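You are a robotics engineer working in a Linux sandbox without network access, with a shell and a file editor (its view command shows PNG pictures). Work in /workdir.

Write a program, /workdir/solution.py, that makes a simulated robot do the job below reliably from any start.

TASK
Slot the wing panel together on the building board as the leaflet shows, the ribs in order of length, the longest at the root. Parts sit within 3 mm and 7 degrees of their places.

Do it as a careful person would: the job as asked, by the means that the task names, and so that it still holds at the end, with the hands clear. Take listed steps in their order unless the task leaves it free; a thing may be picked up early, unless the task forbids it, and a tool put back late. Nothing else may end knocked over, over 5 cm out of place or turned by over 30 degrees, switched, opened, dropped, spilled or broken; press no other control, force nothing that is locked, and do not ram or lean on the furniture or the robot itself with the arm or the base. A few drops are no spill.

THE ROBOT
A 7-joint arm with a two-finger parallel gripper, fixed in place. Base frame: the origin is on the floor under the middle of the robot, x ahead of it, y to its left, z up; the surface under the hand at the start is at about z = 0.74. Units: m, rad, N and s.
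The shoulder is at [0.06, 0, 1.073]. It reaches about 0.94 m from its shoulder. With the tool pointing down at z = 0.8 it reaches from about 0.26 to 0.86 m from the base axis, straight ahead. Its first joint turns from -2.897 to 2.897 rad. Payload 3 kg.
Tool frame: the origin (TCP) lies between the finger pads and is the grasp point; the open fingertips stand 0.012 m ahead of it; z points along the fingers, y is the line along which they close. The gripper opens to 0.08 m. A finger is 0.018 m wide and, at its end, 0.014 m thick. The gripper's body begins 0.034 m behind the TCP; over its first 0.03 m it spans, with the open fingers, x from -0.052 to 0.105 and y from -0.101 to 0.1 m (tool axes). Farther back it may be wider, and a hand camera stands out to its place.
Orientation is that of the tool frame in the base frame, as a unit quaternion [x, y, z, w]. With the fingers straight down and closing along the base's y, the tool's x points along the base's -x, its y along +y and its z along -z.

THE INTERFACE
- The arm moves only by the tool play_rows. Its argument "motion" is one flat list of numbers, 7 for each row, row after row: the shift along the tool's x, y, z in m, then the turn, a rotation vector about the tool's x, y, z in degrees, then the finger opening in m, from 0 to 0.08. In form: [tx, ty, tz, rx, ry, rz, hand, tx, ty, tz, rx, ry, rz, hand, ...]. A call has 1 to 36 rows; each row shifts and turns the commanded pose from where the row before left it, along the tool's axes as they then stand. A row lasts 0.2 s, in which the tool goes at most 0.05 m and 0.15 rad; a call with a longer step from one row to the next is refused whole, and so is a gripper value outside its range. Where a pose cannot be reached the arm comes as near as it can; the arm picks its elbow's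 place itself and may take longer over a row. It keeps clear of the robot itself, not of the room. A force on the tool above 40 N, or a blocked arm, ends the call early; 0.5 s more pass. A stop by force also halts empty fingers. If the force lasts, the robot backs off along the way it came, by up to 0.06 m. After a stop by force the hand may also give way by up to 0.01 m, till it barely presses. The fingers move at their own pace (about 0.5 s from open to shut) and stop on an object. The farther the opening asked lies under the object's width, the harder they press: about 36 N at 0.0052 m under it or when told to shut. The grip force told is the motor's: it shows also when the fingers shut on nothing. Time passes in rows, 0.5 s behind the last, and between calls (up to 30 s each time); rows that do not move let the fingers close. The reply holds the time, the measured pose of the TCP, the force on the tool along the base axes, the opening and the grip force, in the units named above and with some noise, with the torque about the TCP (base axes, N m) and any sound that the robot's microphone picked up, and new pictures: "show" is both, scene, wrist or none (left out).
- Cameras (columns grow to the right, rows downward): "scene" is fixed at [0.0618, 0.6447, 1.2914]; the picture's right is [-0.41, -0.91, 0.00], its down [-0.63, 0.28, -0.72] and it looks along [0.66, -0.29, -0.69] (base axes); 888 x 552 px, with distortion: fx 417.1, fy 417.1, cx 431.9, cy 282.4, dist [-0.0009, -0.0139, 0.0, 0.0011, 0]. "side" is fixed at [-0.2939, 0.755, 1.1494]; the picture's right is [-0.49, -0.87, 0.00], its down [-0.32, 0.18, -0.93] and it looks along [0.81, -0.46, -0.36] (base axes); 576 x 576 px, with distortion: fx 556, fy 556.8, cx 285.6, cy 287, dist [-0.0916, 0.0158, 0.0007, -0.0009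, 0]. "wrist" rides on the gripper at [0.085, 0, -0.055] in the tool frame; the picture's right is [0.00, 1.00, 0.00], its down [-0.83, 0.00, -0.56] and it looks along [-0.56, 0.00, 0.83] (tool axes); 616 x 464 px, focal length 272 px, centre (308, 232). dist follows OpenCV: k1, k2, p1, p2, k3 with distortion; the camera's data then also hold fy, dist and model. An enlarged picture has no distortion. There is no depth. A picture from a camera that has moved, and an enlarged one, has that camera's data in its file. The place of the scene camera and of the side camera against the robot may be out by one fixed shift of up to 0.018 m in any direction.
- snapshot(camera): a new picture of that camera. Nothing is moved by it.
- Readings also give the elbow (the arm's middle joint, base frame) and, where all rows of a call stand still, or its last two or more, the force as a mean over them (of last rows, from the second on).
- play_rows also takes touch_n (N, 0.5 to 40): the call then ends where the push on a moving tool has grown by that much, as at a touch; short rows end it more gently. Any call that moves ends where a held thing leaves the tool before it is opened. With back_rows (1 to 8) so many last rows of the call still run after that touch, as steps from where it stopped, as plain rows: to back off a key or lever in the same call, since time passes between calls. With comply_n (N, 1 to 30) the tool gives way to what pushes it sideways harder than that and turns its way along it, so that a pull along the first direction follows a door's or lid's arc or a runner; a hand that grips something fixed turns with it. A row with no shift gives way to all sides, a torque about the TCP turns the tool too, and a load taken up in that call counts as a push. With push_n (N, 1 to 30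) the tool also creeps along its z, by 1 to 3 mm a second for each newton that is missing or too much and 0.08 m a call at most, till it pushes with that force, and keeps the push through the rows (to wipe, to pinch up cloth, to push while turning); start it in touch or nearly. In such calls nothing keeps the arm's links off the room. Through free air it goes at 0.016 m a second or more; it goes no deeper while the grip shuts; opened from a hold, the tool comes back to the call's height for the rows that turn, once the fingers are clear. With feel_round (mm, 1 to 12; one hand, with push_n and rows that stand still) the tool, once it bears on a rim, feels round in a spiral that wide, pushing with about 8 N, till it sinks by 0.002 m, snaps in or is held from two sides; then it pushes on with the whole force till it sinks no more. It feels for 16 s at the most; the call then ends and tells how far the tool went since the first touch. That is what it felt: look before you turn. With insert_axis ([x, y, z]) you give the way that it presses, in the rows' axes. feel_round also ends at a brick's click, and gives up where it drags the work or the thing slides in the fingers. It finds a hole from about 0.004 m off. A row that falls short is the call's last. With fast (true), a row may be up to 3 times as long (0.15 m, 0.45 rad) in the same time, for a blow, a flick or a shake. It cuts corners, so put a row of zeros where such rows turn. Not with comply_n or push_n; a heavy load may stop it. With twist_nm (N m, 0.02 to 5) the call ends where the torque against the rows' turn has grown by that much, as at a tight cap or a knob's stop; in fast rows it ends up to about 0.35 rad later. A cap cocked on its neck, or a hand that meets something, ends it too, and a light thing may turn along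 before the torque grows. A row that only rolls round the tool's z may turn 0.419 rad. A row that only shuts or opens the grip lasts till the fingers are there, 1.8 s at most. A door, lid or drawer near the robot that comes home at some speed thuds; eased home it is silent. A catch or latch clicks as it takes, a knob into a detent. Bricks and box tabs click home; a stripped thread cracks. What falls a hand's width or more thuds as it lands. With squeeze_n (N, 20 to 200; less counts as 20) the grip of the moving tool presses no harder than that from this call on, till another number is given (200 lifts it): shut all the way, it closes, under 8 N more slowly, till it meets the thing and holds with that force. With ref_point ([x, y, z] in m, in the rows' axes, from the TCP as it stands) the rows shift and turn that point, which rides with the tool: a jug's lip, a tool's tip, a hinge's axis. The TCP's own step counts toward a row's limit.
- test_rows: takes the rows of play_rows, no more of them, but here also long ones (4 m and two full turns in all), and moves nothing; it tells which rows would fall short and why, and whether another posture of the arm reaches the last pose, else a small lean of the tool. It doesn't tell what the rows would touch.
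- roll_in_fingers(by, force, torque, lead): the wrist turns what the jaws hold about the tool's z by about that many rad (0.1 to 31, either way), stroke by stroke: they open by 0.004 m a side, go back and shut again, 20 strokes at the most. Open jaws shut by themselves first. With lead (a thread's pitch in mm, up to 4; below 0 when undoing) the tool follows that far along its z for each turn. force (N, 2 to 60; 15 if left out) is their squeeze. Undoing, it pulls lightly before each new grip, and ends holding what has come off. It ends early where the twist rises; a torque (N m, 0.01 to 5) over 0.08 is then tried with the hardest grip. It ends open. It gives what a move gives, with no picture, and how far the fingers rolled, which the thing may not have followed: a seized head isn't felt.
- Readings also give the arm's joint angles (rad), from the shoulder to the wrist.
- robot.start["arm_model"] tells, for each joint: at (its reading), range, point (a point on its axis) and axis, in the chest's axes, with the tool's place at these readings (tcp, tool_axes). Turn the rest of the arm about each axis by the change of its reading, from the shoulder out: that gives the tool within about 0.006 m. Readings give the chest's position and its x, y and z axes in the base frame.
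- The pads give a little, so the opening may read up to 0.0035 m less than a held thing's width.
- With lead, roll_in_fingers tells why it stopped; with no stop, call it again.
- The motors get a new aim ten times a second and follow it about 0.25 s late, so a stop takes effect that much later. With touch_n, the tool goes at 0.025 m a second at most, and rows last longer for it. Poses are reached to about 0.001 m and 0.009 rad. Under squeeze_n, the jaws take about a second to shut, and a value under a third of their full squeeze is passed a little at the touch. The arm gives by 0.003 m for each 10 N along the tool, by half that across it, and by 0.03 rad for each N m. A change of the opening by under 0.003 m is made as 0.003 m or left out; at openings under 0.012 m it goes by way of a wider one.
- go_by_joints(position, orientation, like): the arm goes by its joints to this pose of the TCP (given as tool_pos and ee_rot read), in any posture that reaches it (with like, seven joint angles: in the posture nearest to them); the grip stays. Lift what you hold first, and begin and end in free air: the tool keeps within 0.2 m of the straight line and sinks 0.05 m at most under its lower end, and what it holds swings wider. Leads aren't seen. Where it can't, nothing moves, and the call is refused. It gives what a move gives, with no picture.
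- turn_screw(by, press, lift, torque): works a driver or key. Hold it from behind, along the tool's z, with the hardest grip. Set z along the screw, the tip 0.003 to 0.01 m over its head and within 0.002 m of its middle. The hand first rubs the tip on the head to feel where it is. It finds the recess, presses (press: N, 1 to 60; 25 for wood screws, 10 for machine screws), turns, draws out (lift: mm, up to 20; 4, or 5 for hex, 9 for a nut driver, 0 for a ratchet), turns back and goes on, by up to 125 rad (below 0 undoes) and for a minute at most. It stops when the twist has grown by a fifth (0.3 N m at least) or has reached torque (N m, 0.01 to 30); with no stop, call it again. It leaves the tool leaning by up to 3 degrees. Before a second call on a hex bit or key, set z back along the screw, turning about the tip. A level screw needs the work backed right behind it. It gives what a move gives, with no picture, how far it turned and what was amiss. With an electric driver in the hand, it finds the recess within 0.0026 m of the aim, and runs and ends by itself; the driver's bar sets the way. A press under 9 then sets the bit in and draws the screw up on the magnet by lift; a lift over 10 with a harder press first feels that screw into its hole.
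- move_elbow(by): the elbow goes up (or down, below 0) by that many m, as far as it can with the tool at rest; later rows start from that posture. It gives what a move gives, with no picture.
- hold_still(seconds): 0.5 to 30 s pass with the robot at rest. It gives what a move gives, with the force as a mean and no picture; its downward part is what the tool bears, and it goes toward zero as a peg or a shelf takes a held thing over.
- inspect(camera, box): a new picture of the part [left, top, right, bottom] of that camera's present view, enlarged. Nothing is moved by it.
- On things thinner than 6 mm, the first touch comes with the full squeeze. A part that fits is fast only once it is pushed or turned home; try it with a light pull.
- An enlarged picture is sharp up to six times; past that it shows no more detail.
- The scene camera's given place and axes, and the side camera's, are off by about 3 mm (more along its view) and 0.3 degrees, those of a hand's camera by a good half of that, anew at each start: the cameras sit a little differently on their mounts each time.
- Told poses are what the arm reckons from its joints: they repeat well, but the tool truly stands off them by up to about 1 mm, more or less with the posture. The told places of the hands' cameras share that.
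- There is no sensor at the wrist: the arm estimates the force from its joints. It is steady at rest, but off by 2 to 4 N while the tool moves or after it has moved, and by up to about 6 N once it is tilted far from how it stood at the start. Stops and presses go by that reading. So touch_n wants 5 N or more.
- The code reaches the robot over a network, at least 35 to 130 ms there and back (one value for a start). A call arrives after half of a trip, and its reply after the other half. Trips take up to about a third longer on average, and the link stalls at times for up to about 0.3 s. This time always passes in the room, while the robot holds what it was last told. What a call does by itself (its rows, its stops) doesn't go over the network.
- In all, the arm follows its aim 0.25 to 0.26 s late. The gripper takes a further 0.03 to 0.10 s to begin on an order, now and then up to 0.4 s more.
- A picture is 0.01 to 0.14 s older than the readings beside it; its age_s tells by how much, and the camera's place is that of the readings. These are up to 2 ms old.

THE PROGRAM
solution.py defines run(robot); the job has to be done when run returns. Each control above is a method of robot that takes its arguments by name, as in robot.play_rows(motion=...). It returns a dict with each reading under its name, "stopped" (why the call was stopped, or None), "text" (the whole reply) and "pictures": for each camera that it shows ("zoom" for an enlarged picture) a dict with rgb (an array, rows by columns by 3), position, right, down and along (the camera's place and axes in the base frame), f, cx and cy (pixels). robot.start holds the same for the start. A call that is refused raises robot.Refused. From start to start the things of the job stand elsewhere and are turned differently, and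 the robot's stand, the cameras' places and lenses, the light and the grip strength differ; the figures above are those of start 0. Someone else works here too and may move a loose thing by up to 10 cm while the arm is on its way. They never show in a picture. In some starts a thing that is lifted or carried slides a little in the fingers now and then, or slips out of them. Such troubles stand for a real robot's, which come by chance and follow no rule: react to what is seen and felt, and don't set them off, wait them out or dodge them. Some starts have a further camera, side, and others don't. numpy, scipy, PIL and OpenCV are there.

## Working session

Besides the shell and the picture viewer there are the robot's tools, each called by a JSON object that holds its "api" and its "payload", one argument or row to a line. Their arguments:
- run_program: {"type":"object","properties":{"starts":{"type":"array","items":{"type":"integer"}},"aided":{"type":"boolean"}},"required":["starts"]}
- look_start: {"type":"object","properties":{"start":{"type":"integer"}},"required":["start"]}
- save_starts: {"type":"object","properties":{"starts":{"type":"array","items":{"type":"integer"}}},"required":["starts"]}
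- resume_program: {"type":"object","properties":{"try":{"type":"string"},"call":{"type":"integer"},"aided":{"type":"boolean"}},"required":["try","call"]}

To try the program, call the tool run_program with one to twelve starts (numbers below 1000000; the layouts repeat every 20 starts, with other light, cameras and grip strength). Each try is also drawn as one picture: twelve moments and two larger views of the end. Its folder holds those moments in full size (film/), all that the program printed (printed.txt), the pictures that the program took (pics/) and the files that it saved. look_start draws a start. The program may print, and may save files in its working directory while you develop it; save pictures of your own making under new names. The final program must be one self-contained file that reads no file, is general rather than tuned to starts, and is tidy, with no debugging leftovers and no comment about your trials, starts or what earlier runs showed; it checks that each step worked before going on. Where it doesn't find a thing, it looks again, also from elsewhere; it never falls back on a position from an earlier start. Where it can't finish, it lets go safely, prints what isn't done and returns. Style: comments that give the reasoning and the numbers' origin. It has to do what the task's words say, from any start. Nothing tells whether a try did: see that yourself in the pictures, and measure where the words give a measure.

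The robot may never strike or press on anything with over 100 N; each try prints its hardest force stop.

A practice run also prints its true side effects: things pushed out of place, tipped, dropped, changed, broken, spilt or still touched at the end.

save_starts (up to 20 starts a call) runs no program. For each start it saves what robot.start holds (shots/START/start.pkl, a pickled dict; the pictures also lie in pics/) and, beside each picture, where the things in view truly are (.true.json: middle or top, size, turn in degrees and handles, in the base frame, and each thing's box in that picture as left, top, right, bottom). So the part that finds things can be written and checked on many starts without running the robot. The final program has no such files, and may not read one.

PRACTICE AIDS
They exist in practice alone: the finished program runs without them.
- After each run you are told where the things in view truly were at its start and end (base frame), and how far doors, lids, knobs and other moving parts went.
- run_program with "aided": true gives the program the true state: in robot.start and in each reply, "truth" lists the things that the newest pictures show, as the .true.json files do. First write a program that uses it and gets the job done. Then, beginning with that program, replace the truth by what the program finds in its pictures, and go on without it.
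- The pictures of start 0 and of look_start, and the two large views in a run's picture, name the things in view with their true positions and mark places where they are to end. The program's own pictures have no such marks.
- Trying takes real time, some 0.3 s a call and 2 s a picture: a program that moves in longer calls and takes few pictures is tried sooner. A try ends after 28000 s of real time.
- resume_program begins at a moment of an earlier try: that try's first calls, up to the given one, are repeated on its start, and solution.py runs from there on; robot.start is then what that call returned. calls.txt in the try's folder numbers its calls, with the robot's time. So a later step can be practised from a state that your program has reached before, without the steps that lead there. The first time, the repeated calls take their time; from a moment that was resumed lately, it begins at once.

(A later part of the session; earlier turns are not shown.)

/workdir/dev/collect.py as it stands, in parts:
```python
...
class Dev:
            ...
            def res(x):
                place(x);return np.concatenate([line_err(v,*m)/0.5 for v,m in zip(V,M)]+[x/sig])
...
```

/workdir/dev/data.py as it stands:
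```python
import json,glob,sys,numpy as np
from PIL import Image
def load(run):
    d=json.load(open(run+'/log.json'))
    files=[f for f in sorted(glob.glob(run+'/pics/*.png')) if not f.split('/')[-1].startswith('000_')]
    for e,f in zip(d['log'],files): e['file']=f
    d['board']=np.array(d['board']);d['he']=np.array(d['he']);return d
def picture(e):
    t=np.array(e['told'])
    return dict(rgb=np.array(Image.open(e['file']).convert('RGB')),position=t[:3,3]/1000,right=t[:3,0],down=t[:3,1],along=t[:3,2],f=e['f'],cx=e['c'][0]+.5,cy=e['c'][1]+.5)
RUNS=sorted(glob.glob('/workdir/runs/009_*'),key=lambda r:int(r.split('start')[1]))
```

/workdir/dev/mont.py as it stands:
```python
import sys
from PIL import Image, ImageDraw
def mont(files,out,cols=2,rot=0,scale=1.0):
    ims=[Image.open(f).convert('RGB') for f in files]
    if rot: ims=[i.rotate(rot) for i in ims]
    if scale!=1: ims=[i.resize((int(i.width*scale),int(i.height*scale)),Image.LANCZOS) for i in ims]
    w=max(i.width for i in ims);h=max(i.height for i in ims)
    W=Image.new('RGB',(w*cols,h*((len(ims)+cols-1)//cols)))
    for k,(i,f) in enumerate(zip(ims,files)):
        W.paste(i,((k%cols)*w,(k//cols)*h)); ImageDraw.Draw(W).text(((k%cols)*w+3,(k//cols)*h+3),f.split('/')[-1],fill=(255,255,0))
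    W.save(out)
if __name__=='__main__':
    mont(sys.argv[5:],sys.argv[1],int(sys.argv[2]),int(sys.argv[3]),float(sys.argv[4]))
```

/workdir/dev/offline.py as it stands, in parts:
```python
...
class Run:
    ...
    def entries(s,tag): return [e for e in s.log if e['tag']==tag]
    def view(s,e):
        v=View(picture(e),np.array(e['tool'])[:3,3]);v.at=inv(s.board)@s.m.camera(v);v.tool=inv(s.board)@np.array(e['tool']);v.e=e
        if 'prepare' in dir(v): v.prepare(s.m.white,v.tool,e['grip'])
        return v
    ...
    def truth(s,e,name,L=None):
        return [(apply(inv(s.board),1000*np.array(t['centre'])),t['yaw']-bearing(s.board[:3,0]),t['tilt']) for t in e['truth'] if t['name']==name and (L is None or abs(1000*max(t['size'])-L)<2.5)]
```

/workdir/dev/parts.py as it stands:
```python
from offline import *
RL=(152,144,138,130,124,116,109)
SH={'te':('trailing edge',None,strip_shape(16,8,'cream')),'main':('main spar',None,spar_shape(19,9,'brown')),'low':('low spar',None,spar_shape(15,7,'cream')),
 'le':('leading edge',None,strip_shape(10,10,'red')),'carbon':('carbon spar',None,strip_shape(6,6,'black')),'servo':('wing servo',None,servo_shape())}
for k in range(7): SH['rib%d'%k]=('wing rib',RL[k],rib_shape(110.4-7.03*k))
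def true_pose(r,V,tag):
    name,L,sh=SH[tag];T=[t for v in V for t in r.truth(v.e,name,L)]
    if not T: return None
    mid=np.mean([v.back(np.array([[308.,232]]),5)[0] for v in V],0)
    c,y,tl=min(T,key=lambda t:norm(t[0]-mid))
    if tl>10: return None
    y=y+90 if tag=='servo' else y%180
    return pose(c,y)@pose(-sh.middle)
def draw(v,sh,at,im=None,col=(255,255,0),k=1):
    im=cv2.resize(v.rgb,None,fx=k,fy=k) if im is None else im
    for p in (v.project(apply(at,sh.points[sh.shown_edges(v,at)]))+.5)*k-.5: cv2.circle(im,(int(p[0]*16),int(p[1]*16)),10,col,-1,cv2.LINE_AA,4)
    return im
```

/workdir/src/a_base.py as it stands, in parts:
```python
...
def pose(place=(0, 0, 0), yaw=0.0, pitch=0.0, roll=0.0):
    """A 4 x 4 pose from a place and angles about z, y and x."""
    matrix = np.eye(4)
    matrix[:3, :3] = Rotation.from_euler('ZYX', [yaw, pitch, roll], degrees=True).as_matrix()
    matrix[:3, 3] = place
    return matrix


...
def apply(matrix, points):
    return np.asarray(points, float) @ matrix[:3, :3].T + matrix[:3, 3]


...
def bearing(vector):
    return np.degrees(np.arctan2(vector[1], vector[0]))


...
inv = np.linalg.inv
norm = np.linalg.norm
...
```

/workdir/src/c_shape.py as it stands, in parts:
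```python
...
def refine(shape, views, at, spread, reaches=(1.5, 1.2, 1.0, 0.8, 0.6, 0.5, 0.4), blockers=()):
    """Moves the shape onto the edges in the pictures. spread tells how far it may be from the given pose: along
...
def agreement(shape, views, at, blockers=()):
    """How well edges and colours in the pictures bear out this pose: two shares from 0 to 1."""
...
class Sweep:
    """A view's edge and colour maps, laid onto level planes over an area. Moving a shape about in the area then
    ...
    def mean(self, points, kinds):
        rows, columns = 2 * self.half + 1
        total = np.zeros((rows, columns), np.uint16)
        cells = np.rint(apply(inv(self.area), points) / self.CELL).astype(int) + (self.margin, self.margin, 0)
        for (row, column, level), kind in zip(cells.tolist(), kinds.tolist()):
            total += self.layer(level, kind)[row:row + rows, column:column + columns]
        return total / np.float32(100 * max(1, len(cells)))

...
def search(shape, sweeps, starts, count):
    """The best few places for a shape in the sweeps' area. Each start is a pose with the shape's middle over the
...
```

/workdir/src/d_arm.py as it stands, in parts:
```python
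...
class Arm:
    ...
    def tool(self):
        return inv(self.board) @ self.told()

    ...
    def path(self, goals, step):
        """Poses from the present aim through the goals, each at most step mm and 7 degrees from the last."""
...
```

```bash
cd /workdir && cat > /tmp/t6.py <<'EOF'
import sys,time,collections;sys.path.insert(0,'/workdir/dev')
from parts import *
def starts(sh,C,yaws,rests): return [pose((C[0],C[1],z+sh.middle[2]),y,p)@pose(-sh.middle) for y in yaws for z,p in rests]
def six(m): return np.r_[m[:3,3],Rotation.from_matrix(m[:3,:3]).as_rotvec(degrees=True)]
out={}
for rn in RUNS[int(sys.argv[1])::2]:
    r=Run(rn)
    for tag in SH:
        sh=SH[tag][2]
        for kind in ('_loose','_done'):
          E=r.entries(tag+kind)
          for n in range(len(E)//2):
            V=[r.view(e) for e in E[2*n:2*n+2]];T=true_pose(r,V,tag)
            if T is None: continue
            C=apply(T,sh.middle)+(3,-4,0);y0=bearing(T[:3,0]);big=sh.radius>100
            S=[Sweep(v,pose((C[0],C[1],0),y0),(15,15),sh.radius) for v in V]
            z0=C[2]-sh.middle[2]
            ys=y0+(np.arange(0,360,10) if tag=='servo' else np.arange(-3,3.1,.6 if big else 1.5))
            rests=[(z0,0),(z0+3,0),(z0-3,0)]+([(z0,1.7),(z0,-1.7)] if big else [])
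            F=[refine(sh,V,h,(5,5,3,2,2,5)) for h in search(sh,S,starts(sh,C,ys,rests),4)]
            A=[agreement(sh,V,f) for f in F];b=int(np.argmax([a+.5*c for a,c in A]));f=F[b]
            d=dict(f=f,T=T,A=A[b],err=apply(f,sh.middle)-apply(T,sh.middle),others=[(a,six(inv(f)@g)) for a,g in zip(A,F)])
            if tag[:3]=='rib':
                k=int(tag[3]);d['riv']=[agreement(SH['rib%d'%j][2],V,refine(SH['rib%d'%j][2],V,f,(5,5,3,2,2,5))) for j in (k-1,k+1) if 0<=j<7]
            if kind=='_loose':
                for t2 in ('_above','_grip','_hover'):
                    E2=r.entries(tag+t2)
                    if len(E2)>n: 
                        v=r.view(E2[n]);d[t2]=E2[n]
                        if t2=='_above':
                            g=refine(sh,[v],f,(0.5,3,0.5,0.3,0.2,2));d['above']=(six(inv(f)@g),agreement(sh,[v],g),agreement(sh,[v],refine(sh,[v],f@pose((0,9,0),3),(0.5,3,0.5,0.3,0.2,2))),agreement(sh,[v],refine(sh,[v],f@pose((20,0,0)),(0.5,3,0.5,0.3,0.2,2))))
            out[r.name,tag,kind,n]=d
pickle.dump(out,open('/tmp/close%s.pkl'%sys.argv[1],'wb'))
EOF
time (python3 /tmp/t6.py 0 & python3 /tmp/t6.py 1; wait)
cat > /tmp/t7.py <<'EOF'
import sys;sys.path.insert(0,'/workdir/dev')
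from parts import *
D={**pickle.load(open('/tmp/close0.pkl','rb')),**pickle.load(open('/tmp/close1.pkl','rb'))}
def rng(a): a=np.array(a);return '%.0f/%.0f/%.0f'%(100*a.min(),100*np.median(a),100*a.max())
for tag in ('te','main','low','rib','servo','le','carbon'):
    for kind in ('_loose','_done'):
        L=[d for k,d in D.items() if k[1].startswith(tag) and k[2]==kind];e=np.array([d['err'] for d in L])
        print(tag,kind,len(L),'edge',rng([d['A'][0] for d in L]),'col',rng([d['A'][1] for d in L]),'err',e.mean(0),np.abs(e).max(0),end=' ')
        if tag=='rib': print('margin',rng([d['A'][0]-max(a[0] for a in d['riv']) for d in L]),end='')
        print()
        if kind=='_loose':
            L=[d['above'] for d in L if 'above' in d];s=np.array([a[0] for a in L])
            print('    above dy %.2f+-%.2f max %.1f yaw %.2f+-%.2f'%(s[:,1].mean(),s[:,1].std(),np.abs(s[:,1]).max(),s[:,5].mean(),s[:,5].std()),'edge',rng([a[1][0] for a in L]),'col',rng([a[1][1] for a in L]),'| aside',rng([a[2][0] for a in L]),rng([a[2][1] for a in L]),'| along',rng([a[3][0] for a in L]))
EOF
python3 /tmp/t7.py
```

```text
te _loose 12 edge 77/87/91 col 47/62/67 err [-0.06  0.06 -0.17] [1.9  0.92 1.02] 
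    above dy -0.09+-0.14 max 0.3 yaw 0.03+-0.03 edge 82/93/95 col 43/71/79 | aside 9/24/68 0/0/1 | along 71/77/88
te _done 12 edge 58/69/77 col 62/69/74 err [-0.09 -0.03 -0.2 ] [1.54 0.76 0.85] 
main _loose 12 edge 52/68/76 col 32/39/43 err [ 0.03 -0.15  0.2 ] [1.61 1.36 0.85] 
    above dy -0.03+-0.21 max 0.4 yaw 0.01+-0.04 edge 63/72/80 col 36/50/61 | aside 13/17/25 0/0/11 | along 44/65/70
main _done 11 edge 47/66/72 col 52/61/63 err [ 0.11 -0.06  0.07] [1.1  1.13 0.91] 
low _loose 12 edge 54/68/78 col 32/52/58 err [ 0.12 -0.14  0.3 ] [1.96 0.81 1.13] 
    above dy 0.00+-0.19 max 0.4 yaw 0.01+-0.03 edge 58/71/88 col 44/70/76 | aside 13/18/23 0/0/16 | along 48/62/76
low _done 10 edge 44/57/64 col 46/57/59 err [-0.45 -0.13  0.14] [0.95 0.87 1.07] 
rib _loose 84 edge 65/76/84 col 58/67/77 err [0.2  0.03 0.34] [2.04 1.48 1.17] margin 5/9/15
    above dy 0.04+-0.21 max 0.5 yaw 0.02+-0.07 edge 55/68/83 col 39/66/83 | aside 8/15/27 6/20/42 | along 37/53/68
rib _done 84 edge 72/82/90 col 60/76/85 err [ 0.11 -0.03  0.29] [1.89 1.62 0.95] margin 5/10/15
servo _loose 24 edge 71/81/86 col 48/57/66 err [ 0.16 -0.1   0.34] [1.71 2.18 1.18] 
    above dy -0.10+-0.39 max 1.0 yaw -0.02+-0.66 edge 0/76/87 col 0/53/67 | aside 0/22/25 0/1/6 | along 0/32/37
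servo _done 7 edge 74/75/79 col 52/55/58 err [ 0.1  -0.11  0.04] [1.07 1.08 0.33] 
le _loose 12 edge 73/84/91 col 49/59/63 err [-0.15 -0.37 -0.27] [1.44 1.11 0.71] 
    above dy 0.03+-0.19 max 0.3 yaw -0.02+-0.03 edge 73/87/90 col 70/77/82 | aside 11/51/57 0/0/12 | along 65/76/79
le _done 12 edge 54/69/79 col 54/60/65 err [ 0.2  -0.3  -0.62] [1.24 1.65 1.43] 
carbon _loose 12 edge 74/77/85 col 39/45/51 err [ 0.18  0.25 -0.32] [1.62 3.37 1.11] 
    above dy -0.03+-0.13 max 0.3 yaw -0.02+-0.05 edge 68/76/80 col 34/80/87 | aside 19/25/29 0/6/19 | along 58/65/74
carbon _done 11 edge 49/59/66 col 68/73/77 err [-0.1  -0.2  -0.76] [1.15 1.02 1.4 ] 
real	1m18.969s
user	2m35.717s
sys	0m0.744s
```

```bash
cd /workdir && cat > /tmp/t8.py <<'EOF'
import sys,time,collections;sys.path.insert(0,'/workdir/dev')
from parts import *
D={**pickle.load(open('/tmp/close0.pkl','rb')),**pickle.load(open('/tmp/close1.pkl','rb'))}
def six(m): return np.r_[m[:3,3],Rotation.from_matrix(m[:3,:3]).as_rotvec(degrees=True)]
R={};res=collections.defaultdict(list)
for (st,tag,kind,n),d in D.items():
    if kind!='_loose' or '_hover' not in d: continue
    if st not in R: R[st]=Run('/workdir/runs/009_start'+st)
    r=R[st];sh=SH[tag][2];g=r.view(d['_grip']);h=r.view(d['_hover'])
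    held=inv(g.tool)@d['f']
    if norm(held[:3,3])>60 or h.e['grip']<1: continue
    # align with pads
    flip=np.sign(held[1,1]);ang=np.degrees(np.arctan2(held[2,0],held[0,0]))
    G=inv(held);p=G[:3,3].copy();p[1]=0
    pitch=Rotation.from_matrix((G@pose(pitch=180))[:3,:3]).as_euler('ZYX',degrees=True)[1]
    G=pose(p,0,pitch)@pose(pitch=180)
    def tr(v):
        T=r.truth(v.e,*SH[tag][:2]);
        if not T: return np.full(4,np.nan)
        c,y,tl=min(T,key=lambda t:norm(t[0]-v.tool[:3,3]));return np.r_[apply(G@inv(v.tool),c)-sh.middle,tl]
    out=[]
    for v in (g,h):
        at=v.tool@inv(G);P=pose(G[:3,3])
        F=[refine(sh,[v],at@P@pose((0,0,dz),0,dp)@inv(P),(2,.3,3,.3,4,.3)) for dz in (0,-4) for dp in ((0,-8,8) if sh.radius<100 else (0,-3,3))]
        A=[agreement(sh,[v],f)[0] for f in F];b=np.argmax(A)
        if A[b]<A[0]+0.03: b=0
        out.append((six(inv(P)@inv(at)@F[b]@P),A[b],b))
    dt=tr(h)-tr(g);df=out[1][0]-out[0][0]
    res[tag.rstrip('0123456')].append((st,tag,out,dt,df))
for k,L in res.items():
    a=np.array([l[2][0][0] for l in L])[:,[0,1,2,4,5]];q=[l for l in L if np.nanmax(np.abs(l[3]))<1.6];d=np.array([l[4] for l in q])[:,[0,2,4]];hh=np.array([l[2][1][0] for l in q])[:,[0,1,2,4,5]]
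    print(k,len(L),'grip abs mean',a.mean(0),'sd',a.std(0),'| hover abs',hh.mean(0),hh.std(0),'| diff sd',d.std(0),'max',np.abs(d).max(0),'A',np.round(np.percentile([l[2][1][1] for l in L],(0,50)),2))
    for st,tag,out,dt,df in L:
        if np.nanmax(np.abs(dt))>=1.6 or np.abs(out[1][0][[0,2,4]]).max()>1.7: print('   ',st,tag,'true',dt,'abs',out[1][0][[0,2,4]],'diff',df[[0,2,4]],'A %.2f %.2f'%(out[0][1],out[1][1]),out[1][2])
EOF
time python3 /tmp/t8.py
```

```text
te 12 grip abs mean [-0.02  0.03  0.57 -0.07  0.05] sd [0.18 0.07 0.7  0.21 0.24] | hover abs [-0.02  0.01  0.22 -0.66 -0.01] [0.24 0.07 0.57 0.52 0.16] | diff sd [0.27 0.53 0.39] max [0.46 1.18 1.41] A [0.59 0.7 ]
    13 te true [-0.28  0.21 -2.2   0.  ] abs [-0.13 -1.93 -0.68] diff [-0.16 -2.39 -0.84] A 0.87 0.69 0
    15 te true [ 2.57 -1.46  0.9   0.  ] abs [-0.12  0.68 -0.55] diff [ 0.33 -0.01 -0.53] A 0.93 0.74 0
    19 te true [ 0.33 -0.03  0.3   0.  ] abs [-0.41  1.58 -1.96] diff [-0.3  -0.26 -1.41] A 0.90 0.62 0
main 11 grip abs mean [-0.34  0.02  1.13 -0.29  0.01] sd [0.19 0.11 0.65 0.52 0.09] | hover abs [-0.23  0.02  0.76 -0.46  0.  ] [0.15 0.09 0.66 0.65 0.09] | diff sd [0.16 0.75 0.78] max [0.35 1.88 1.78] A [0.68 0.78]
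    6 main true [-0.33 -0.04  0.2   0.  ] abs [ 0.07  1.94 -1.65] diff [ 0.17 -0.2  -0.51] A 0.76 0.81 1
    15 main true [ 2.   -2.25 -0.8   0.  ] abs [-0.09  1.03 -0.01] diff [ 0.02 -0.12 -0.07] A 0.75 0.73 0
    18 main true [-1.32 -0.51 -0.81  0.  ] abs [-0.32  1.96 -1.61] diff [ 0.13  0.95 -1.78] A 0.75 0.81 1
low 10 grip abs mean [-0.68  0.04  1.36  0.22  0.03] sd [0.46 0.1  0.61 0.43 0.11] | hover abs [-0.19  0.04  0.65 -0.07  0.04] [0.19 0.08 0.24 0.18 0.08] | diff sd [0.52 0.78 0.42] max [1.38 1.94 0.92] A [0.66 0.72]
    18 low true [-1.21 -0.75 -3.7   0.  ] abs [-1.45  0.67  0.4 ] diff [-0.7  -0.07  0.19] A 0.78 0.71 0
le 12 grip abs mean [0.   0.06 0.62 0.01 0.03] sd [0.03 0.08 0.71 0.17 0.13] | hover abs [-0.06  0.   -0.21  0.11  0.01] [0.18 0.09 0.37 0.47 0.08] | diff sd [0.17 0.85 0.43] max [0.5  2.26 0.89] A [0.77 0.85]
    10 le true [ 0.34 -0.23 -3.02  1.  ] abs [ 0.14 -1.29  0.74] diff [ 0.11 -1.54  0.62] A 0.86 0.87 0
    15 le true [ 1.59 -2.49  0.4   0.  ] abs [0.06 0.53 0.35] diff [ 0.03 -0.17  0.18] A 0.87 0.83 0
carbon 11 grip abs mean [-0.01  0.02 -2.34 -0.58 -0.04] sd [0.25 0.13 1.29 1.   0.1 ] | hover abs [-0.2   0.03 -2.37 -0.98  0.03] [0.27 0.1  0.94 1.08 0.04] | diff sd [0.26 0.99 1.54] max [0.8  1.76 2.92] A [0.69 0.8 ]
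    6 carbon true [ 0.12 -0.53 -0.17  0.  ] abs [-0.15 -1.86 -0.86] diff [-0.18  1.29 -1.01] A 0.83 0.87 0
    13 carbon true [ 0.72  0.68 -0.88  0.  ] abs [-0.02 -1.88 -0.15] diff [ 0.1  -1.54  0.52] A 0.72 0.80 0
    15 carbon true [ 2.44 -1.32  0.51  0.  ] abs [-0.   -1.88 -0.12] diff [0.36 0.55 2.17] A 0.77 0.81 0
    17 carbon true [ 0.76  2.87 -0.17  0.  ] abs [-0.2  -2.88 -1.55] diff [-0.3   0.22 -2.24] A 0.81 0.86 0
    19 carbon true [0.17 0.9  0.27 1.  ] abs [-0.82 -4.23 -2.26] diff [-0.8  -0.62 -2.08] A 0.75 0.78 5
    9 carbon true [-0.41  0.49 -0.26  0.  ] abs [-0.02 -2.58 -0.13] diff [-0.33 -0.12  1.69] A 0.81 0.78 3
    11 carbon true [0.19 0.08 0.53 0.  ] abs [-0.36 -1.82 -2.16] diff [ 0.13  0.64 -2.92] A 0.73 0.77 0
    16 carbon true [-1.56 -0.24 -0.01  0.  ] abs [ 0.05 -1.86  0.25] diff [-0.18  0.44  1.66] A 0.87 0.85 0
    18 carbon true [-1.12 -0.51 -0.06  0.  ] abs [-0.1  -2.52 -0.7 ] diff [-0.42  0.85  0.32] A 0.84 0.84 0
    20 carbon true [ 0.28 -1.29  0.15  0.  ] abs [-0.42 -3.57 -2.82] diff [-0.25 -0.28 -1.74] A 0.71 0.69 0
rib 84 grip abs mean [-0.13  0.03  0.11  1.71  0.04] sd [0.47 0.14 1.27 2.87 0.16] | hover abs [ 0.11  0.05 -0.36  1.03  0.05] [0.46 0.14 1.43 2.81 0.19] | diff sd [0.54 1.63 3.67] max [1.87 6.04 9.79] A [0.56 0.7 ]
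    10 rib0 true [-0.02  0.39 -0.73  1.  ] abs [ 0.52 -2.12  2.46] diff [ 0.31 -0.8   0.16] A 0.65 0.66 0
    10 rib1 true [-0.28  0.74  0.11 -1.  ] abs [ 0.25 -1.44  2.46] diff [ 0.08 -0.17  0.37] A 0.64 0.66 0
    10 rib2 true [-0.01  0.82  0.68  0.  ] abs [ 0.66 -1.27  2.19] diff [ 0.19 -0.29  0.18] A 0.65 0.61 0
    10 rib4 true [-0.42 -0.04 -0.11  0.  ] abs [ 0.46 -3.74  7.58] diff [ 0.38 -0.74 -0.37] A 0.66 0.73 5
    10 rib5 true [-0.65  0.19  0.8  -1.  ] abs [ 0.51 -1.01  1.79] diff [ 0.02  1.75 -6.25] A 0.68 0.65 0
    10 rib6 true [ 0.64  0.21 -0.1   0.  ] abs [ 0.32 -0.83  2.37] diff [-0.09  0.22  0.79] A 0.61 0.64 0
    13 rib1 true [ 4.73  0.02 -3.81 10.  ] abs [-2.46  0.85 10.38] diff [-2.11  0.7  10.23] A 0.76 0.59 2
    13 rib6 true [-0.3  -0.18 -0.19  0.  ] abs [ 1.34 -3.06  2.96] diff [ 1.23 -3.09  2.87] A 0.72 0.75 3
    15 rib6 true [ 0.29 -0.13  0.14  0.  ] abs [ 0.09 -2.89  8.87] diff [ 0.64 -3.37  9.07] A 0.68 0.73 5
    17 rib5 true [-0.97 -0.21  0.29 -1.  ] abs [ 1.75 -5.64  9.28] diff [ 1.75 -5.71  9.31] A 0.62 0.68 5
    19 rib6 true [ 0.72 -0.09 -0.11  0.  ] abs [-0.04 -2.18  8.1 ] diff [-0.14  0.21  0.02] A 0.64 0.62 5
    11 rib3 true [-0.5  -0.38 -1.7   0.  ] abs [-0.48 -0.16 -1.4 ] diff [ 1.4  -2.01 -5.98] A 0.62 0.62 0
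    11 rib5 true [ 0.31 -0.05  0.6   0.  ] abs [ 1.1  -4.48  8.67] diff [ 1.34 -4.83  8.69] A 0.58 0.65 5
    16 rib2 true [0.14 0.15 0.54 0.  ] abs [-0.73  2.37  5.37] diff [-0.93  2.37  5.36] A 0.70 0.74 2
    16 rib4 true [0.78 1.35 1.2  0.  ] abs [-0.58  1.25  6.75] diff [-0.31  0.79  7.13] A 0.70 0.75 2
    18 rib5 true [ 0.53  0.27 -0.41  0.  ] abs [ 0.51 -3.12  8.31] diff [ 0.8  -3.53  8.26] A 0.69 0.69 5
    18 rib6 true [0.29 0.31 0.52 0.  ] abs [ 0.69 -2.52  7.69] diff [ 0.34  0.12 -1.55] A 0.65 0.72 2
    20 rib2 true [0.05 0.24 0.04 0.  ] abs [-0.42 -1.1   2.26] diff [-0.09 -2.3  -3.86] A 0.71 0.68 3
    20 rib5 true [ 0.11 -0.01 -0.1   0.  ] abs [-1.36  2.88 -6.51] diff [-1.38  2.73 -6.53] A 0.60 0.62 1
    20 rib6 true [ 0.53 -0.04 -0.22  0.  ] abs [ 1.45 -5.95  8.45] diff [ 1.87 -6.04  8.18] A 0.60 0.66 5
servo 5 grip abs mean [ 0.08  0.07 -0.09 -1.15  0.04] sd [0.27 0.05 0.38 0.31 0.16] | hover abs [ 0.85  0.04 -0.71 -1.05 -0.  ] [0.48 0.05 0.28 1.05 0.09] | diff sd [0.43 0.59 1.02] max [1.18 1.22 2.11] A [0.62 0.71]
real	0m21.924s
user	0m21.863s
sys	0m0.220s
```

```bash
cd /workdir && grep -h -E "again" runs/009_*/log.txt | grep -v STOP | cut -c1-230 | sed 's/  */ /g' | head -50; echo; grep -h -E "^rib1" runs/009_start13/log.txt | cut -c1-300; grep -h -A12 -m1 "felt\b" runs/009_start13/log.txt | cut -c1-400 | head -20
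```

```text
stopped in row 3: it sank and bears again, or is held from two sides; the commanded pose is now the measured one
te [0.7 -0.2 8.3 t0 g14.7] [0.4 -0.7 8.7 t0 g14.7] [-0.3 -0.6 4.5][-1. 0. 1.] again[-0.1 -0.4 3.4][-1. -1. 1.] felt[ 0.5 -2.3 1.2][1.1 -0.1 9.7 t0 g14.7] END [ 1.7 96.7 4. ] 172 0 [ 0.3 0.4 0.4 1.9 -0.2 0.9 -3. ]
main [0.4 -0.3 6.5 t0 g2.6] [0.1 -0.5 7.1 t0 g2.6] [ 0.2 -0.5 5.9][-0. 1. -0.] again[ 0.3 -0.6 -0.2][-3. -4. 4.][0.1 0.3 6.8 t0 g2.6] END [ 0.3 -0.9 9. ] 180 0 [ 0.4 0.1 0.3 2.3 -0.1 0.8 -3.1]
low [0.4 0.1 7.6 t0 g2.6] [1.1 -0.0 8.0 t0 g2.6] [-0.1 -0.5 6. ][-1. -0. -0.] again[ 0.3 -0.9 -0.6][-4. -3. 4.][0.7 -0.1 8.4 t0 g2.6] END [ 1. 35.2 7. ] 180 0 [ 0.3 0.2 0.3 2.1 -0.1 0.8 -3.1]
stopped in row 3: it sank and bears again, or is held from two sides; the commanded pose is now the measured one
rib0 [-16.7 0.2 9.7 t0 g2.6] [-16.7 0.6 10.4 t1 g2.6] [0.3 0.6 8.4][-2. -3. 5.] again[0.2 0.8 8.5][-1. -0. 1.] felt[ 0.2 -1.3 3.3][-16.8 0.5 9.7 t3 g2.6] END [-149.6 33. 13. ] 90 0 [ 1.3 0.3 -0.2 2.2 0.1 0.7 1.4]
rib2 [-9.5 -0.5 9.1 t0 g2.6] [-9.5 0.3 8.4 t0 g2.6] [ 0.4 -0.4 5.8][0. 1. 0.] again[-0.1 -0.4 3.8][-0. 1. 1.] felt[-0.4 -2.4 -1.2][-9.7 -0.5 8.8 t0 g2.6] END [-49.2 26. 13. ] 90 0 [ 0.6 0.2 -0. 2.3 0. 0.6 -1.8]
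le [-24.8 0.1 6.3 t0 g9.0] [-25.2 -0.1 9.4 t1 g9.0] [ 0.4 -0.4 4.3][ 0. 2. -1.] again[ 0.3 -0. 1.5][ 0. -3. 6.][-25.8 -0.1 8.2 t0 g9.0] END [ -0.4 -36.9 9. ] 180 0 [ 2.3 -0.6 -1.6 2.3 -0.8 1. -2.6]
te [-0.8 0.2 8.7 t0 g15.0] [-0.5 0.6 7.8 t0 g15.0] [-0.1 0.2 2. ][ 0. -0. -0.] again[ 0. -0.5 -0.3][-1. -1. 2.][-0.8 -0.4 8.2 t0 g15.0] END [-1.4 98.2 4. ] 172 0 [ 0.3 0.3 0.5 2.1 -0.2 0.8 0.2]
stopped in row 3: it sank and bears again, or is held from two sides; the commanded pose is now the measured one
main [0.6 0.0 7.1 t0 g2.6] [-0.1 0.9 6.8 t0 g2.6] [-1.3 -0.2 4.7][-2. 2. -0.] again[-1.2 -0.3 3.3][-2. 2. -0.] felt[-2. -0.1 -0.8][-0.2 0.0 7.2 t1 g2.6] END [-2.2 -0.1 9. ] 180 0 [-0.3 0.5 1.1 2.1 -0.6 0.9 -2.8]
stopped in row 3: it sank and bears again, or is held from two sides; the commanded pose is now the measured one
low [0.9 -0.1 7.5 t0 g2.6] [1.1 0.2 7.4 t0 g2.6] [-0.5 0.3 4.9][-0. -1. 1.] again[-0.6 0.1 4.7][ 1. -1. -1.] felt[-2. -0.7 -0.9][1.3 0.0 8.1 t0 g2.6] END [-0.8 35.2 7. ] 180 0 [ 0. 0.1 0.7 2.3 -0.1 0.8 0. ]
rib0 [-15.1 -0.0 8.8 t0 g2.6] [-15.4 -0.1 8.5 t0 g2.6] [-0.1 0.7 8.7][ 1. -0. 0.] again[-0.4 -0.8 -0.3][0. 1. 0.][-15.3 0.2 8.7 t0 g2.6] END [-150.7 32.5 13. ] 90 0 [ 0.8 0.5 0.4 1.9 -0.2 0.8 1.6]
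stopped in row 3: it sank and bears again, or is held from two sides; the commanded pose is now the measured one
rib2 [-9.6 -0.1 9.5 t1 g2.6] [-9.6 0.5 9.2 t0 g2.6] [-0.5 0.3 7.4][-0. -1. 1.] again[-0.5 0.2 7.4][ 1. -1. 0.] felt[-0.4 -2.1 -1. ][-10.3 0.6 8.9 t0 g2.6] END [-51. 26.1 13. ] 90 0 [-0.1 0.4 0.8 2.2 -0.4 0.7 -1.3]
stopped in row 3: it sank and bears again, or is held from two sides; the commanded pose is now the measured one
rib6 [4.2 0.4 8.7 t0 g2.6] [4.6 0.1 8.4 t0 g2.6] [-0.4 0.9 6.8][-0. -0. -0.] again[-0.4 -0. 5.2][-0. -1. -1.] felt[-2.3 -2.1 -1.1][4.8 -0.0 8.9 t0 g2.6] END [147. 11.8 13. ] 90 0 [ 0.4 0.3 0.2 2.2 -0.1 0.7 1.4]
stopped in row 3: it sank and bears again, or is held from two sides; the commanded pose is now the measured one
te [0.3 0.1 9.6 t0 g14.8] [0.5 0.3 11.8 t0 g14.8] [0.2 0.1 2.7][2. 0. 1.] again[0.1 0. 2.7][ 2. 0. -0.] felt[ 1.3 -0.6 2.7][0.8 0.1 11.2 t0 g14.8] END [ 1.9 98.1 4. ] 172 0 [-0.1 0.4 1. 2.1 -0.5 0.9 -2.6]
main [0.6 0.4 7.8 t0 g2.5] [0.2 0.0 6.8 t0 g2.5] [ 0.6 -0.1 7. ][ 2. 0. -2.] again[ 0.3 -0.7 -0.1][ 4. -3. 2.][0.2 0.2 6.9 t0 g2.5] END [ 0.5 -0.9 9. ] 180 0 [ 0.3 -0. 0.5 2.4 0. 0.7 -3.1]
stopped in row 3: it sank and bears again, or is held from two sides; the commanded pose is now the measured one
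low [-0.0 0.1 7.3 t0 g2.3] [-0.4 -0.4 7.3 t0 g2.3] [ 0.9 -0.4 3.8][4. 0. 1.] again[ 1.2 -0.3 3.7][ 4. -0. -1.] felt[ 1.6 0. -1. ][0.1 0.1 8.0 t1 g2.3] END [ 1.2 36.6 7. ] 180 0 [ 0.4 0.1 0.5 2.3 -0.1 0.7 -3. ]
stopped in row 3: it sank and bears again, or is held from two sides; the commanded pose is now the measured one
rib1 [-13.0 0.5 8.6 t1 g2.3] [-17.8 0.5 12.4 t11 g2.3] [ 0.4 -1. 14.1][-1. -1. -1.] again[ 0.2 -1.3 13.5][-2. -0. -1.] felt[ 1.4 -6. -1.7][-17.8 0.3 10.6 t0 g2.3] END [-99.2 31. 13. ] 91 0 [ 0.8 0.3 0.4 2.3 -0.2 0.7 1.5]
te [-0.2 -0.0 8.7 t0 g14.7] [-0.7 0.3 8.6 t0 g14.7] [-0.3 0.1 3.7][-1. -1. 0.] again[-0.5 -0.7 -0. ][-5. -2. 2.][-0.3 -0.0 8.5 t0 g14.7] END [-0.8 98.2 4. ] 172 0 [ 0.7 0.4 0.3 1.8 -0.2 0.9 0.4]
rib2 [-9.8 0.4 10.0 t1 g2.3] [-10.0 0.5 9.6 t0 g2.3] [0. 0.6 3.3][-0. -1. 2.] again[-0.3 0.6 3. ][-1. -1. 9.] felt[-1.5 -4.2 -0.5][-10.0 -0.1 8.9 t0 g2.3] END [-51.7 23.3 13. ] 91 0 [ 1. 0.6 0.2 1.6 -0.2 0.9 1.5]
rib3 [-4.7 -0.4 10.1 t1 g2.3] [-4.8 0.0 10.0 t0 g2.3] [-0.5 0.2 3.6][-1. -1. 4.] again[0.5 0.2 3.2][-0. 1. 10.] felt[-2.3 -0.9 -0.9][-4.6 0.6 9.6 t1 g2.3] END [-1.5 22.6 13. ] 91 0 [ 0.9 0.6 0.2 1.7 -0.1 0.9 1.5]
stopped in row 3: it sank and bears again, or is held from two sides; the commanded pose is now the measured one
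le [-25.2 0.3 6.3 t0 g9.0] [-25.0 0.3 5.7 t0 g9.0] [-0.8 0.5 11. ][-2. -2. 1.] again[-0.8 0.7 7.6][-4. 2. 3.] felt[-1.7 1.2 -1.5][-24.9 -0.4 4.8 t0 g9.0] END [ -1.5 -35.4 9. ] 180 0 [ 0.1 0.5 1. 2. -0.5 0.9 -2.6]
stopped in row 3: it sank and bears again, or is held from two sides; the commanded pose is now the measured one
carbon [-25.3 0.3 8.0 t0 g4.7] [-25.4 0.4 7.3 t0 g4.7] [-0.2 0.3 2.2][-2. -1. 2.] again[-0.5 0.2 2.1][-0. -2. 7.] felt[ 1.4 -2.3 -0.3][-26.0 0.3 6.9 t1 g4.7] END [ 0.6 -2.2 24. ] 180 0 [ 0.2 0.6 0.9 1.8 -0.5 1. -2.6]
stopped in row 3: it sank and bears again, or is held from two sides; the commanded pose is now the measured one
te [0.3 1.0 9.6 t0 g14.8] [-2.3 -0.5 8.7 t0 g14.8] [-0. -0.1 5.7][2. 1. 0.] again[-0.1 -0.3 5.3][ 1. -0. 1.] felt[-1.3 -1.6 0.2][-1.1 -0.3 8.7 t0 g14.8] END [-3.2 98.5 4. ] 172 0 [ 0. 0.5 0.9 1.9 -0.5 1. -2.7]
stopped in row 3: it sank and bears again, or is held from two sides; the commanded pose is now the measured one
main [-0.1 1.6 6.9 t0 g2.5] [-2.1 -0.6 7.7 t0 g2.5] [-0.2 1.3 8.7][2. 2. 0.] again[-0.3 -0. 6.6][ 1. -0. 1.] felt[-0.1 -1.9 -0.1][-1.5 -1.3 6.9 t1 g2.5] END [-1.5 -0.5 9. ] 180 0 [ 0.2 0.1 0.6 2.3 -0.1 0.8 -3. ]
stopped in row 3: it sank and bears again, or is held from two sides; the commanded pose is now the measured one
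rib4 [-1.4 -1.1 9.6 t0 g2.6] [-2.2 0.2 8.4 t0 g2.6] [-0.1 0.3 7.9][ 0. -0. 3.] again[-0.2 1.2 7.5][1. 1. 3.] felt[-1. 3.3 -1.1][-2.1 -0.2 8.9 t0 g2.6] END [49.3 23.5 13. ] 90 0 [-0.2 0.1 0.9 2.5 -0.2 0.6 1.5]
stopped in row 3: it sank and bears again, or is held from two sides; the commanded pose is now the measured one
rib5 [1.3 0.3 9.5 t0 g2.6] [1.4 -0.1 9.1 t0 g2.6] [0.3 0.5 8.2][ 1. -1. 3.] again[0.1 0.9 8.1][ 1. -1. 4.] felt[-0.7 2. -1.1][1.7 -0.2 8.8 t0 g2.6] END [99.5 18.5 13. ] 90 0 [-0.3 0.1 0.9 2.5 -0.1 0.6 1.5]
servo [0.8 -1.0 9.6 t0 g12.2] [0.2 -0.7 8.9 t0 g12.2] [ 0.6 0.6 10.2][ 0. -1. 2.] again[-0.6 0.3 -0. ][ 2. -0. 6.][1.0 0.3 9.0 t0 g12.2] END [-75.9 18.7 16. ] 0 0 [-0.8 0.8 1.5 2.5 -1.1 1. -0.9]
carbon [-25.5 -0.6 7.2 t0 g4.9] [-23.9 -0.8 7.2 t0 g4.9] [0.3 0.9 2.7][ 1. -1. 0.] again[-0.1 0.6 -0.3][3. 2. 4.][-23.7 -0.4 6.7 t0 g4.9] END [ 1.2 1. 24. ] 180 0 [-0.8 1. 1.6 2.4 -1.1 1.2 -2.4]
stopped in row 3: it sank and bears again, or is held from two sides; the commanded pose is now the measured one
te [-0.2 -0.4 9.2 t0 g15.0] [-0.9 0.6 9.6 t0 g15.0] [-0.1 0.4 4.7][ 0. -1. 1.] again[0.8 0.5 3.9][-1. -1. 1.] felt[2.3 1.1 0.2][-1.0 0.7 8.7 t0 g15.0] END [ 1.2 99.4 4. ] 172 0 [ 0.8 0.1 -0. 2.3 0. 0.8 0.1]
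stopped in row 3: it sank and bears again, or is held from two sides; the commanded pose is now the measured one
main [-0.1 0.1 6.1 t0 g2.8] [-1.1 0.7 6.3 t0 g2.8] [-0.6 -0. 5.6][ 2. 0. -0.] again[-0.7 -0. 5.1][ 2. -1. -2.] felt[ 2.2 0.6 -1.1][-1.7 0.9 6.8 t0 g2.8] END [ 0.6 -0.3 9. ] 180 0 [ 0.4 0.1 0.3 2.3 -0.1 0.8 -3.1]
stopped in row 3: it sank and bears again, or is held from two sides; the commanded pose is now the measured one
le [-25.2 0.0 7.0 t0 g9.2] [-26.0 1.0 7.3 t0 g9.2] [0.2 0.7 4.1][ 1. -0. 2.] again[0.3 0.4 4.1][ 2. 0. -0.] felt[ 1.8 2.6 -0.4][-26.3 1.0 6.3 t0 g9.2] END [ 0.6 -35.7 9. ] 180 0 [-0.4 -0.6 1.2 2.7 0.7 0.9 -0.6]
stopped in row 3: it sank and bears again, or is held from two sides; the commanded pose is now the measured one
carbon [-24.6 -1.3 7.5 t2 g5.0] [-25.4 1.5 7.6 t2 g5.0] [-0.4 0.1 4.9][ 0. 0. -1.] again[-0.2 0.1 4.9][-1. -2. -1.] felt[ 0.7 0.5 -0.5][-25.1 0.8 7.6 t2 g5.2] END [ 0.6 1.1 24. ] 180 0 [-1.3 -0.2 2.1 2.3 0.3 0.8 -3.3]

rib1 [-13.0 0.5 8.6 t1 g2.3] [-17.8 0.5 12.4 t11 g2.3] [ 0.4 -1.  14.1][-1. -1. -1.] again[ 0.2 -1.3 13.5][-2. -0. -1.] felt[ 1.4 -6.  -1.7][-17.8 0.3 10.6 t0 g2.3] END [-99.2  31.   13. ] 91 0 [ 0.8  0.3  0.4  2.3 -0.2  0.7  1.5]
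te [0.3 0.1 9.6 t0 g14.8] [0.5 0.3 11.8 t0 g14.8] [0.2 0.1 2.7][2. 0. 1.] again[0.1 0.  2.7][ 2.  0. -0.] felt[ 1.3 -0.6  2.7][0.8 0.1 11.2 t0 g14.8] END [ 1.9 98.1  4. ] 172 0 [-0.1  0.4  1.   2.1 -0.5  0.9 -2.6]
STOP 116.5 stopped in row 5: the force on the tool changed by as much as was asked; the commanded pose now lies on the row's line, as far along as the tool got
main [0.6 0.4 7.8 t0 g2.5] [0.2 0.0 6.8 t0 g2.5] [ 0.6 -0.1  7. ][ 2.  0. -2.] again[ 0.3 -0.7 -0.1][ 4. -3.  2.][0.2 0.2 6.9 t0 g2.5] END [ 0.5 -0.9  9. ] 180 0 [ 0.3 -0.   0.5  2.4  0.   0.7 -3.1]
STOP 158.4 stopped in row 5: the force on the tool changed by as much as was asked; the commanded pose now lies on the row's line, as far along as the tool got
STOP 159.6 stopped in row 3: the force on the tool changed by as much as was asked; the commanded pose now lies on the row's line, as far along as the tool got
STOP 166.8 stopped in row 3: it sank and bears again, or is held from two sides; the commanded pose is now the measured one
clock: 166.8
tool_pos: [0.3709, 0.3493, 0.7667]
ee_rot: [0.923, -0.385, 0.009, 0.009]
force: [0.7, 0.1, -0.9]
mean force: [1.47, 1.16, 6.42]
torque: [-0.33, 0.05, 0.0]
grip_width: 0.0023
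```

```bash
cd /workdir && cat > /tmp/t9.py <<'EOF'
import sys;sys.path.insert(0,'/workdir/dev')
from parts import *
D={**pickle.load(open('/tmp/close0.pkl','rb')),**pickle.load(open('/tmp/close1.pkl','rb'))}
def nums(m): return np.r_[m[:3,3],Rotation.from_matrix(m[:3,:3]).as_euler('ZYX',degrees=True)]
for tag in SH:
    a=np.array([nums(d['f']) for k,d in D.items() if k[1]==tag and k[2]=='_done']);a[:,3]%=180;a[a[:,3]>176,3]-=180
    b=np.array([nums(d['T']) for k,d in D.items() if k[1]==tag and k[2]=='_done'])
    print(tag,len(a),'med',np.median(a,0),'mad',1.5*np.median(np.abs(a-np.median(a,0)),0),'truth',np.median(b,0)[:3])
for tag in SH:
    a=np.array([nums(d['f']) for k,d in D.items() if k[1]==tag and k[2]=='_loose'])
    print(tag,'loose z',np.sort(a[:,2]).round(1),'pitch',np.abs(a[:,4]).max().round(1),'roll',np.abs(a[:,5]).max().round(1))
EOF
python3 /tmp/t9.py; ls runs/009_start9/pics | head -3; python3 - <<'EOF'
import sys;sys.path.insert(0,'/workdir/dev')
from data import *
from mont import mont
d=load('/workdir/runs/009_start9');L=d['log']
mont([e['file'] for e in L if e['tag'] in('S_strips','S_front','te_done','end')][:9],'/tmp/m.png',3,180,0.8)
EOF
```

```text
te 12 med [  0.18  98.71  -0.32 172.04   0.01  -0.4 ] mad [0.48 0.43 0.21 0.03 0.13 0.38] truth [ 0.49 98.6  -0.08]
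main 11 med [-0.31  0.   -0.41  0.02  0.    0.15] mad [0.2  0.15 0.21 0.03 0.03 0.66] truth [ 0.01  0.33 -0.56]
low 10 med [ 0.38 35.83 -0.41  0.01 -0.02 -0.07] mad [0.51 0.17 0.24 0.02 0.04 0.24] truth [ 0.77 36.07 -0.58]
le 12 med [  0.06 -36.03   3.46  -0.    -0.01   0.69] mad [0.76 0.93 0.45 0.05 0.06 0.89] truth [  0.09 -36.19   3.92]
carbon 11 med [ 0.41  0.54 20.25  0.11  0.02 -1.4 ] mad [1.89 0.66 0.29 0.08 0.08 2.13] truth [ 0.47  0.84 20.9 ]
servo 7 med [-75.41  18.08   1.2   89.98  -0.03  -0.55] mad [0.76 1.25 0.42 0.33 0.2  0.38] truth [-75.59  17.73   1.1 ]
rib0 12 med [-149.82    0.36   -0.11   90.08    0.05   -0.02] mad [1.43 0.64 0.21 0.13 0.05 0.16] truth [-150.34    0.22   -0.54]
rib1 12 med [-99.9    0.76  -0.05  90.     0.06  -0.02] mad [1.15 0.52 0.24 0.1  0.04 0.11] truth [-100.01    0.66   -0.54]
rib2 12 med [-49.49  -0.02  -0.13  90.06   0.05  -0.01] mad [0.7  1.12 0.24 0.08 0.03 0.16] truth [-49.94  -0.16  -0.53]
rib3 12 med [ 0.21  0.1  -0.3  90.03  0.04 -0.24] mad [1.03 0.93 0.22 0.14 0.07 0.5 ] truth [ 0.15  0.4  -0.52]
rib4 12 med [49.74  0.72 -0.21 90.02  0.03 -0.07] mad [0.62 0.35 0.21 0.17 0.04 0.09] truth [49.77  0.85 -0.52]
rib5 12 med [100.19   0.32  -0.15  90.02   0.03   0.06] mad [1.36 0.85 0.19 0.07 0.05 0.1 ] truth [99.97  0.01 -0.5 ]
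rib6 12 med [150.04  -0.34  -0.18  89.98   0.03   0.35] mad [1.11 0.81 0.19 0.06 0.04 0.18] truth [149.98   0.1   -0.49]
te loose z [-2.9 -2.4 -2.3 -2.3 -2.3 -2.2 -2.2 -2.1 -2.1 -2.  -1.9 -1.9] pitch 0.1 roll 1.2
main loose z [-10.5 -10.1 -10.1  -6.   -3.1  -2.8  -2.2  -2.2  -2.2  -2.1  -2.   -1.9] pitch 1.3 roll 1.8
low loose z [-3.1 -2.4 -2.3 -2.3 -2.3 -2.2 -2.2 -2.2 -2.  -2.  -1.9 -1.8] pitch 0.1 roll 1.7
le loose z [-2.6 -2.6 -2.5 -2.5 -2.5 -2.5 -2.2 -2.2 -2.1 -2.  -1.9 -1.9] pitch 0.1 roll 2.1
carbon loose z [-3.3 -2.9 -2.6 -2.4 -2.4 -2.3 -2.3 -2.2 -2.2 -2.  -2.  -1.6] pitch 2.0 roll 4.9
servo loose z [-11.1 -10.   -9.8  -9.8  -9.7  -9.7  -9.7  -9.6  -9.6  -9.5  -9.5  -9.5  -9.4  -9.4  -9.4  -9.3  -9.3  -9.2  -9.2  -9.1  -9.   -9.   -9.   -8.9] pitch 0.4 roll 0.8
rib0 loose z [-4.5 -4.4 -4.3 -4.3 -4.2 -4.2 -4.2 -4.  -3.9 -3.8 -3.8 -3.6] pitch 0.1 roll 0.5
rib1 loose z [-4.5 -4.4 -4.3 -4.2 -4.2 -4.2 -4.  -4.  -4.  -3.9 -3.9 -3.8] pitch 0.1 roll 0.5
rib2 loose z [-4.4 -4.4 -4.3 -4.3 -4.2 -4.2 -4.1 -4.1 -4.1 -4.  -3.8 -3.7] pitch 0.1 roll 0.4
rib3 loose z [-4.6 -4.5 -4.3 -4.2 -4.1 -4.1 -4.  -4.  -3.9 -3.9 -3.7 -3.7] pitch 0.1 roll 0.6
rib4 loose z [-4.5 -4.4 -4.4 -4.2 -4.2 -4.1 -4.  -4.  -3.8 -3.8 -3.7 -3.5] pitch 0.1 roll 0.5
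rib5 loose z [-4.5 -4.5 -4.3 -4.3 -4.2 -4.2 -4.2 -4.1 -4.  -4.  -3.9 -3.8] pitch 0.2 roll 0.5
rib6 loose z [-4.6 -4.3 -4.2 -4.2 -4.1 -4.1 -4.1 -4.1 -3.9 -3.8 -3.7 -3.7] pitch 0.1 roll 0.3
000_scene.json
000_scene.png
000_side.json
```

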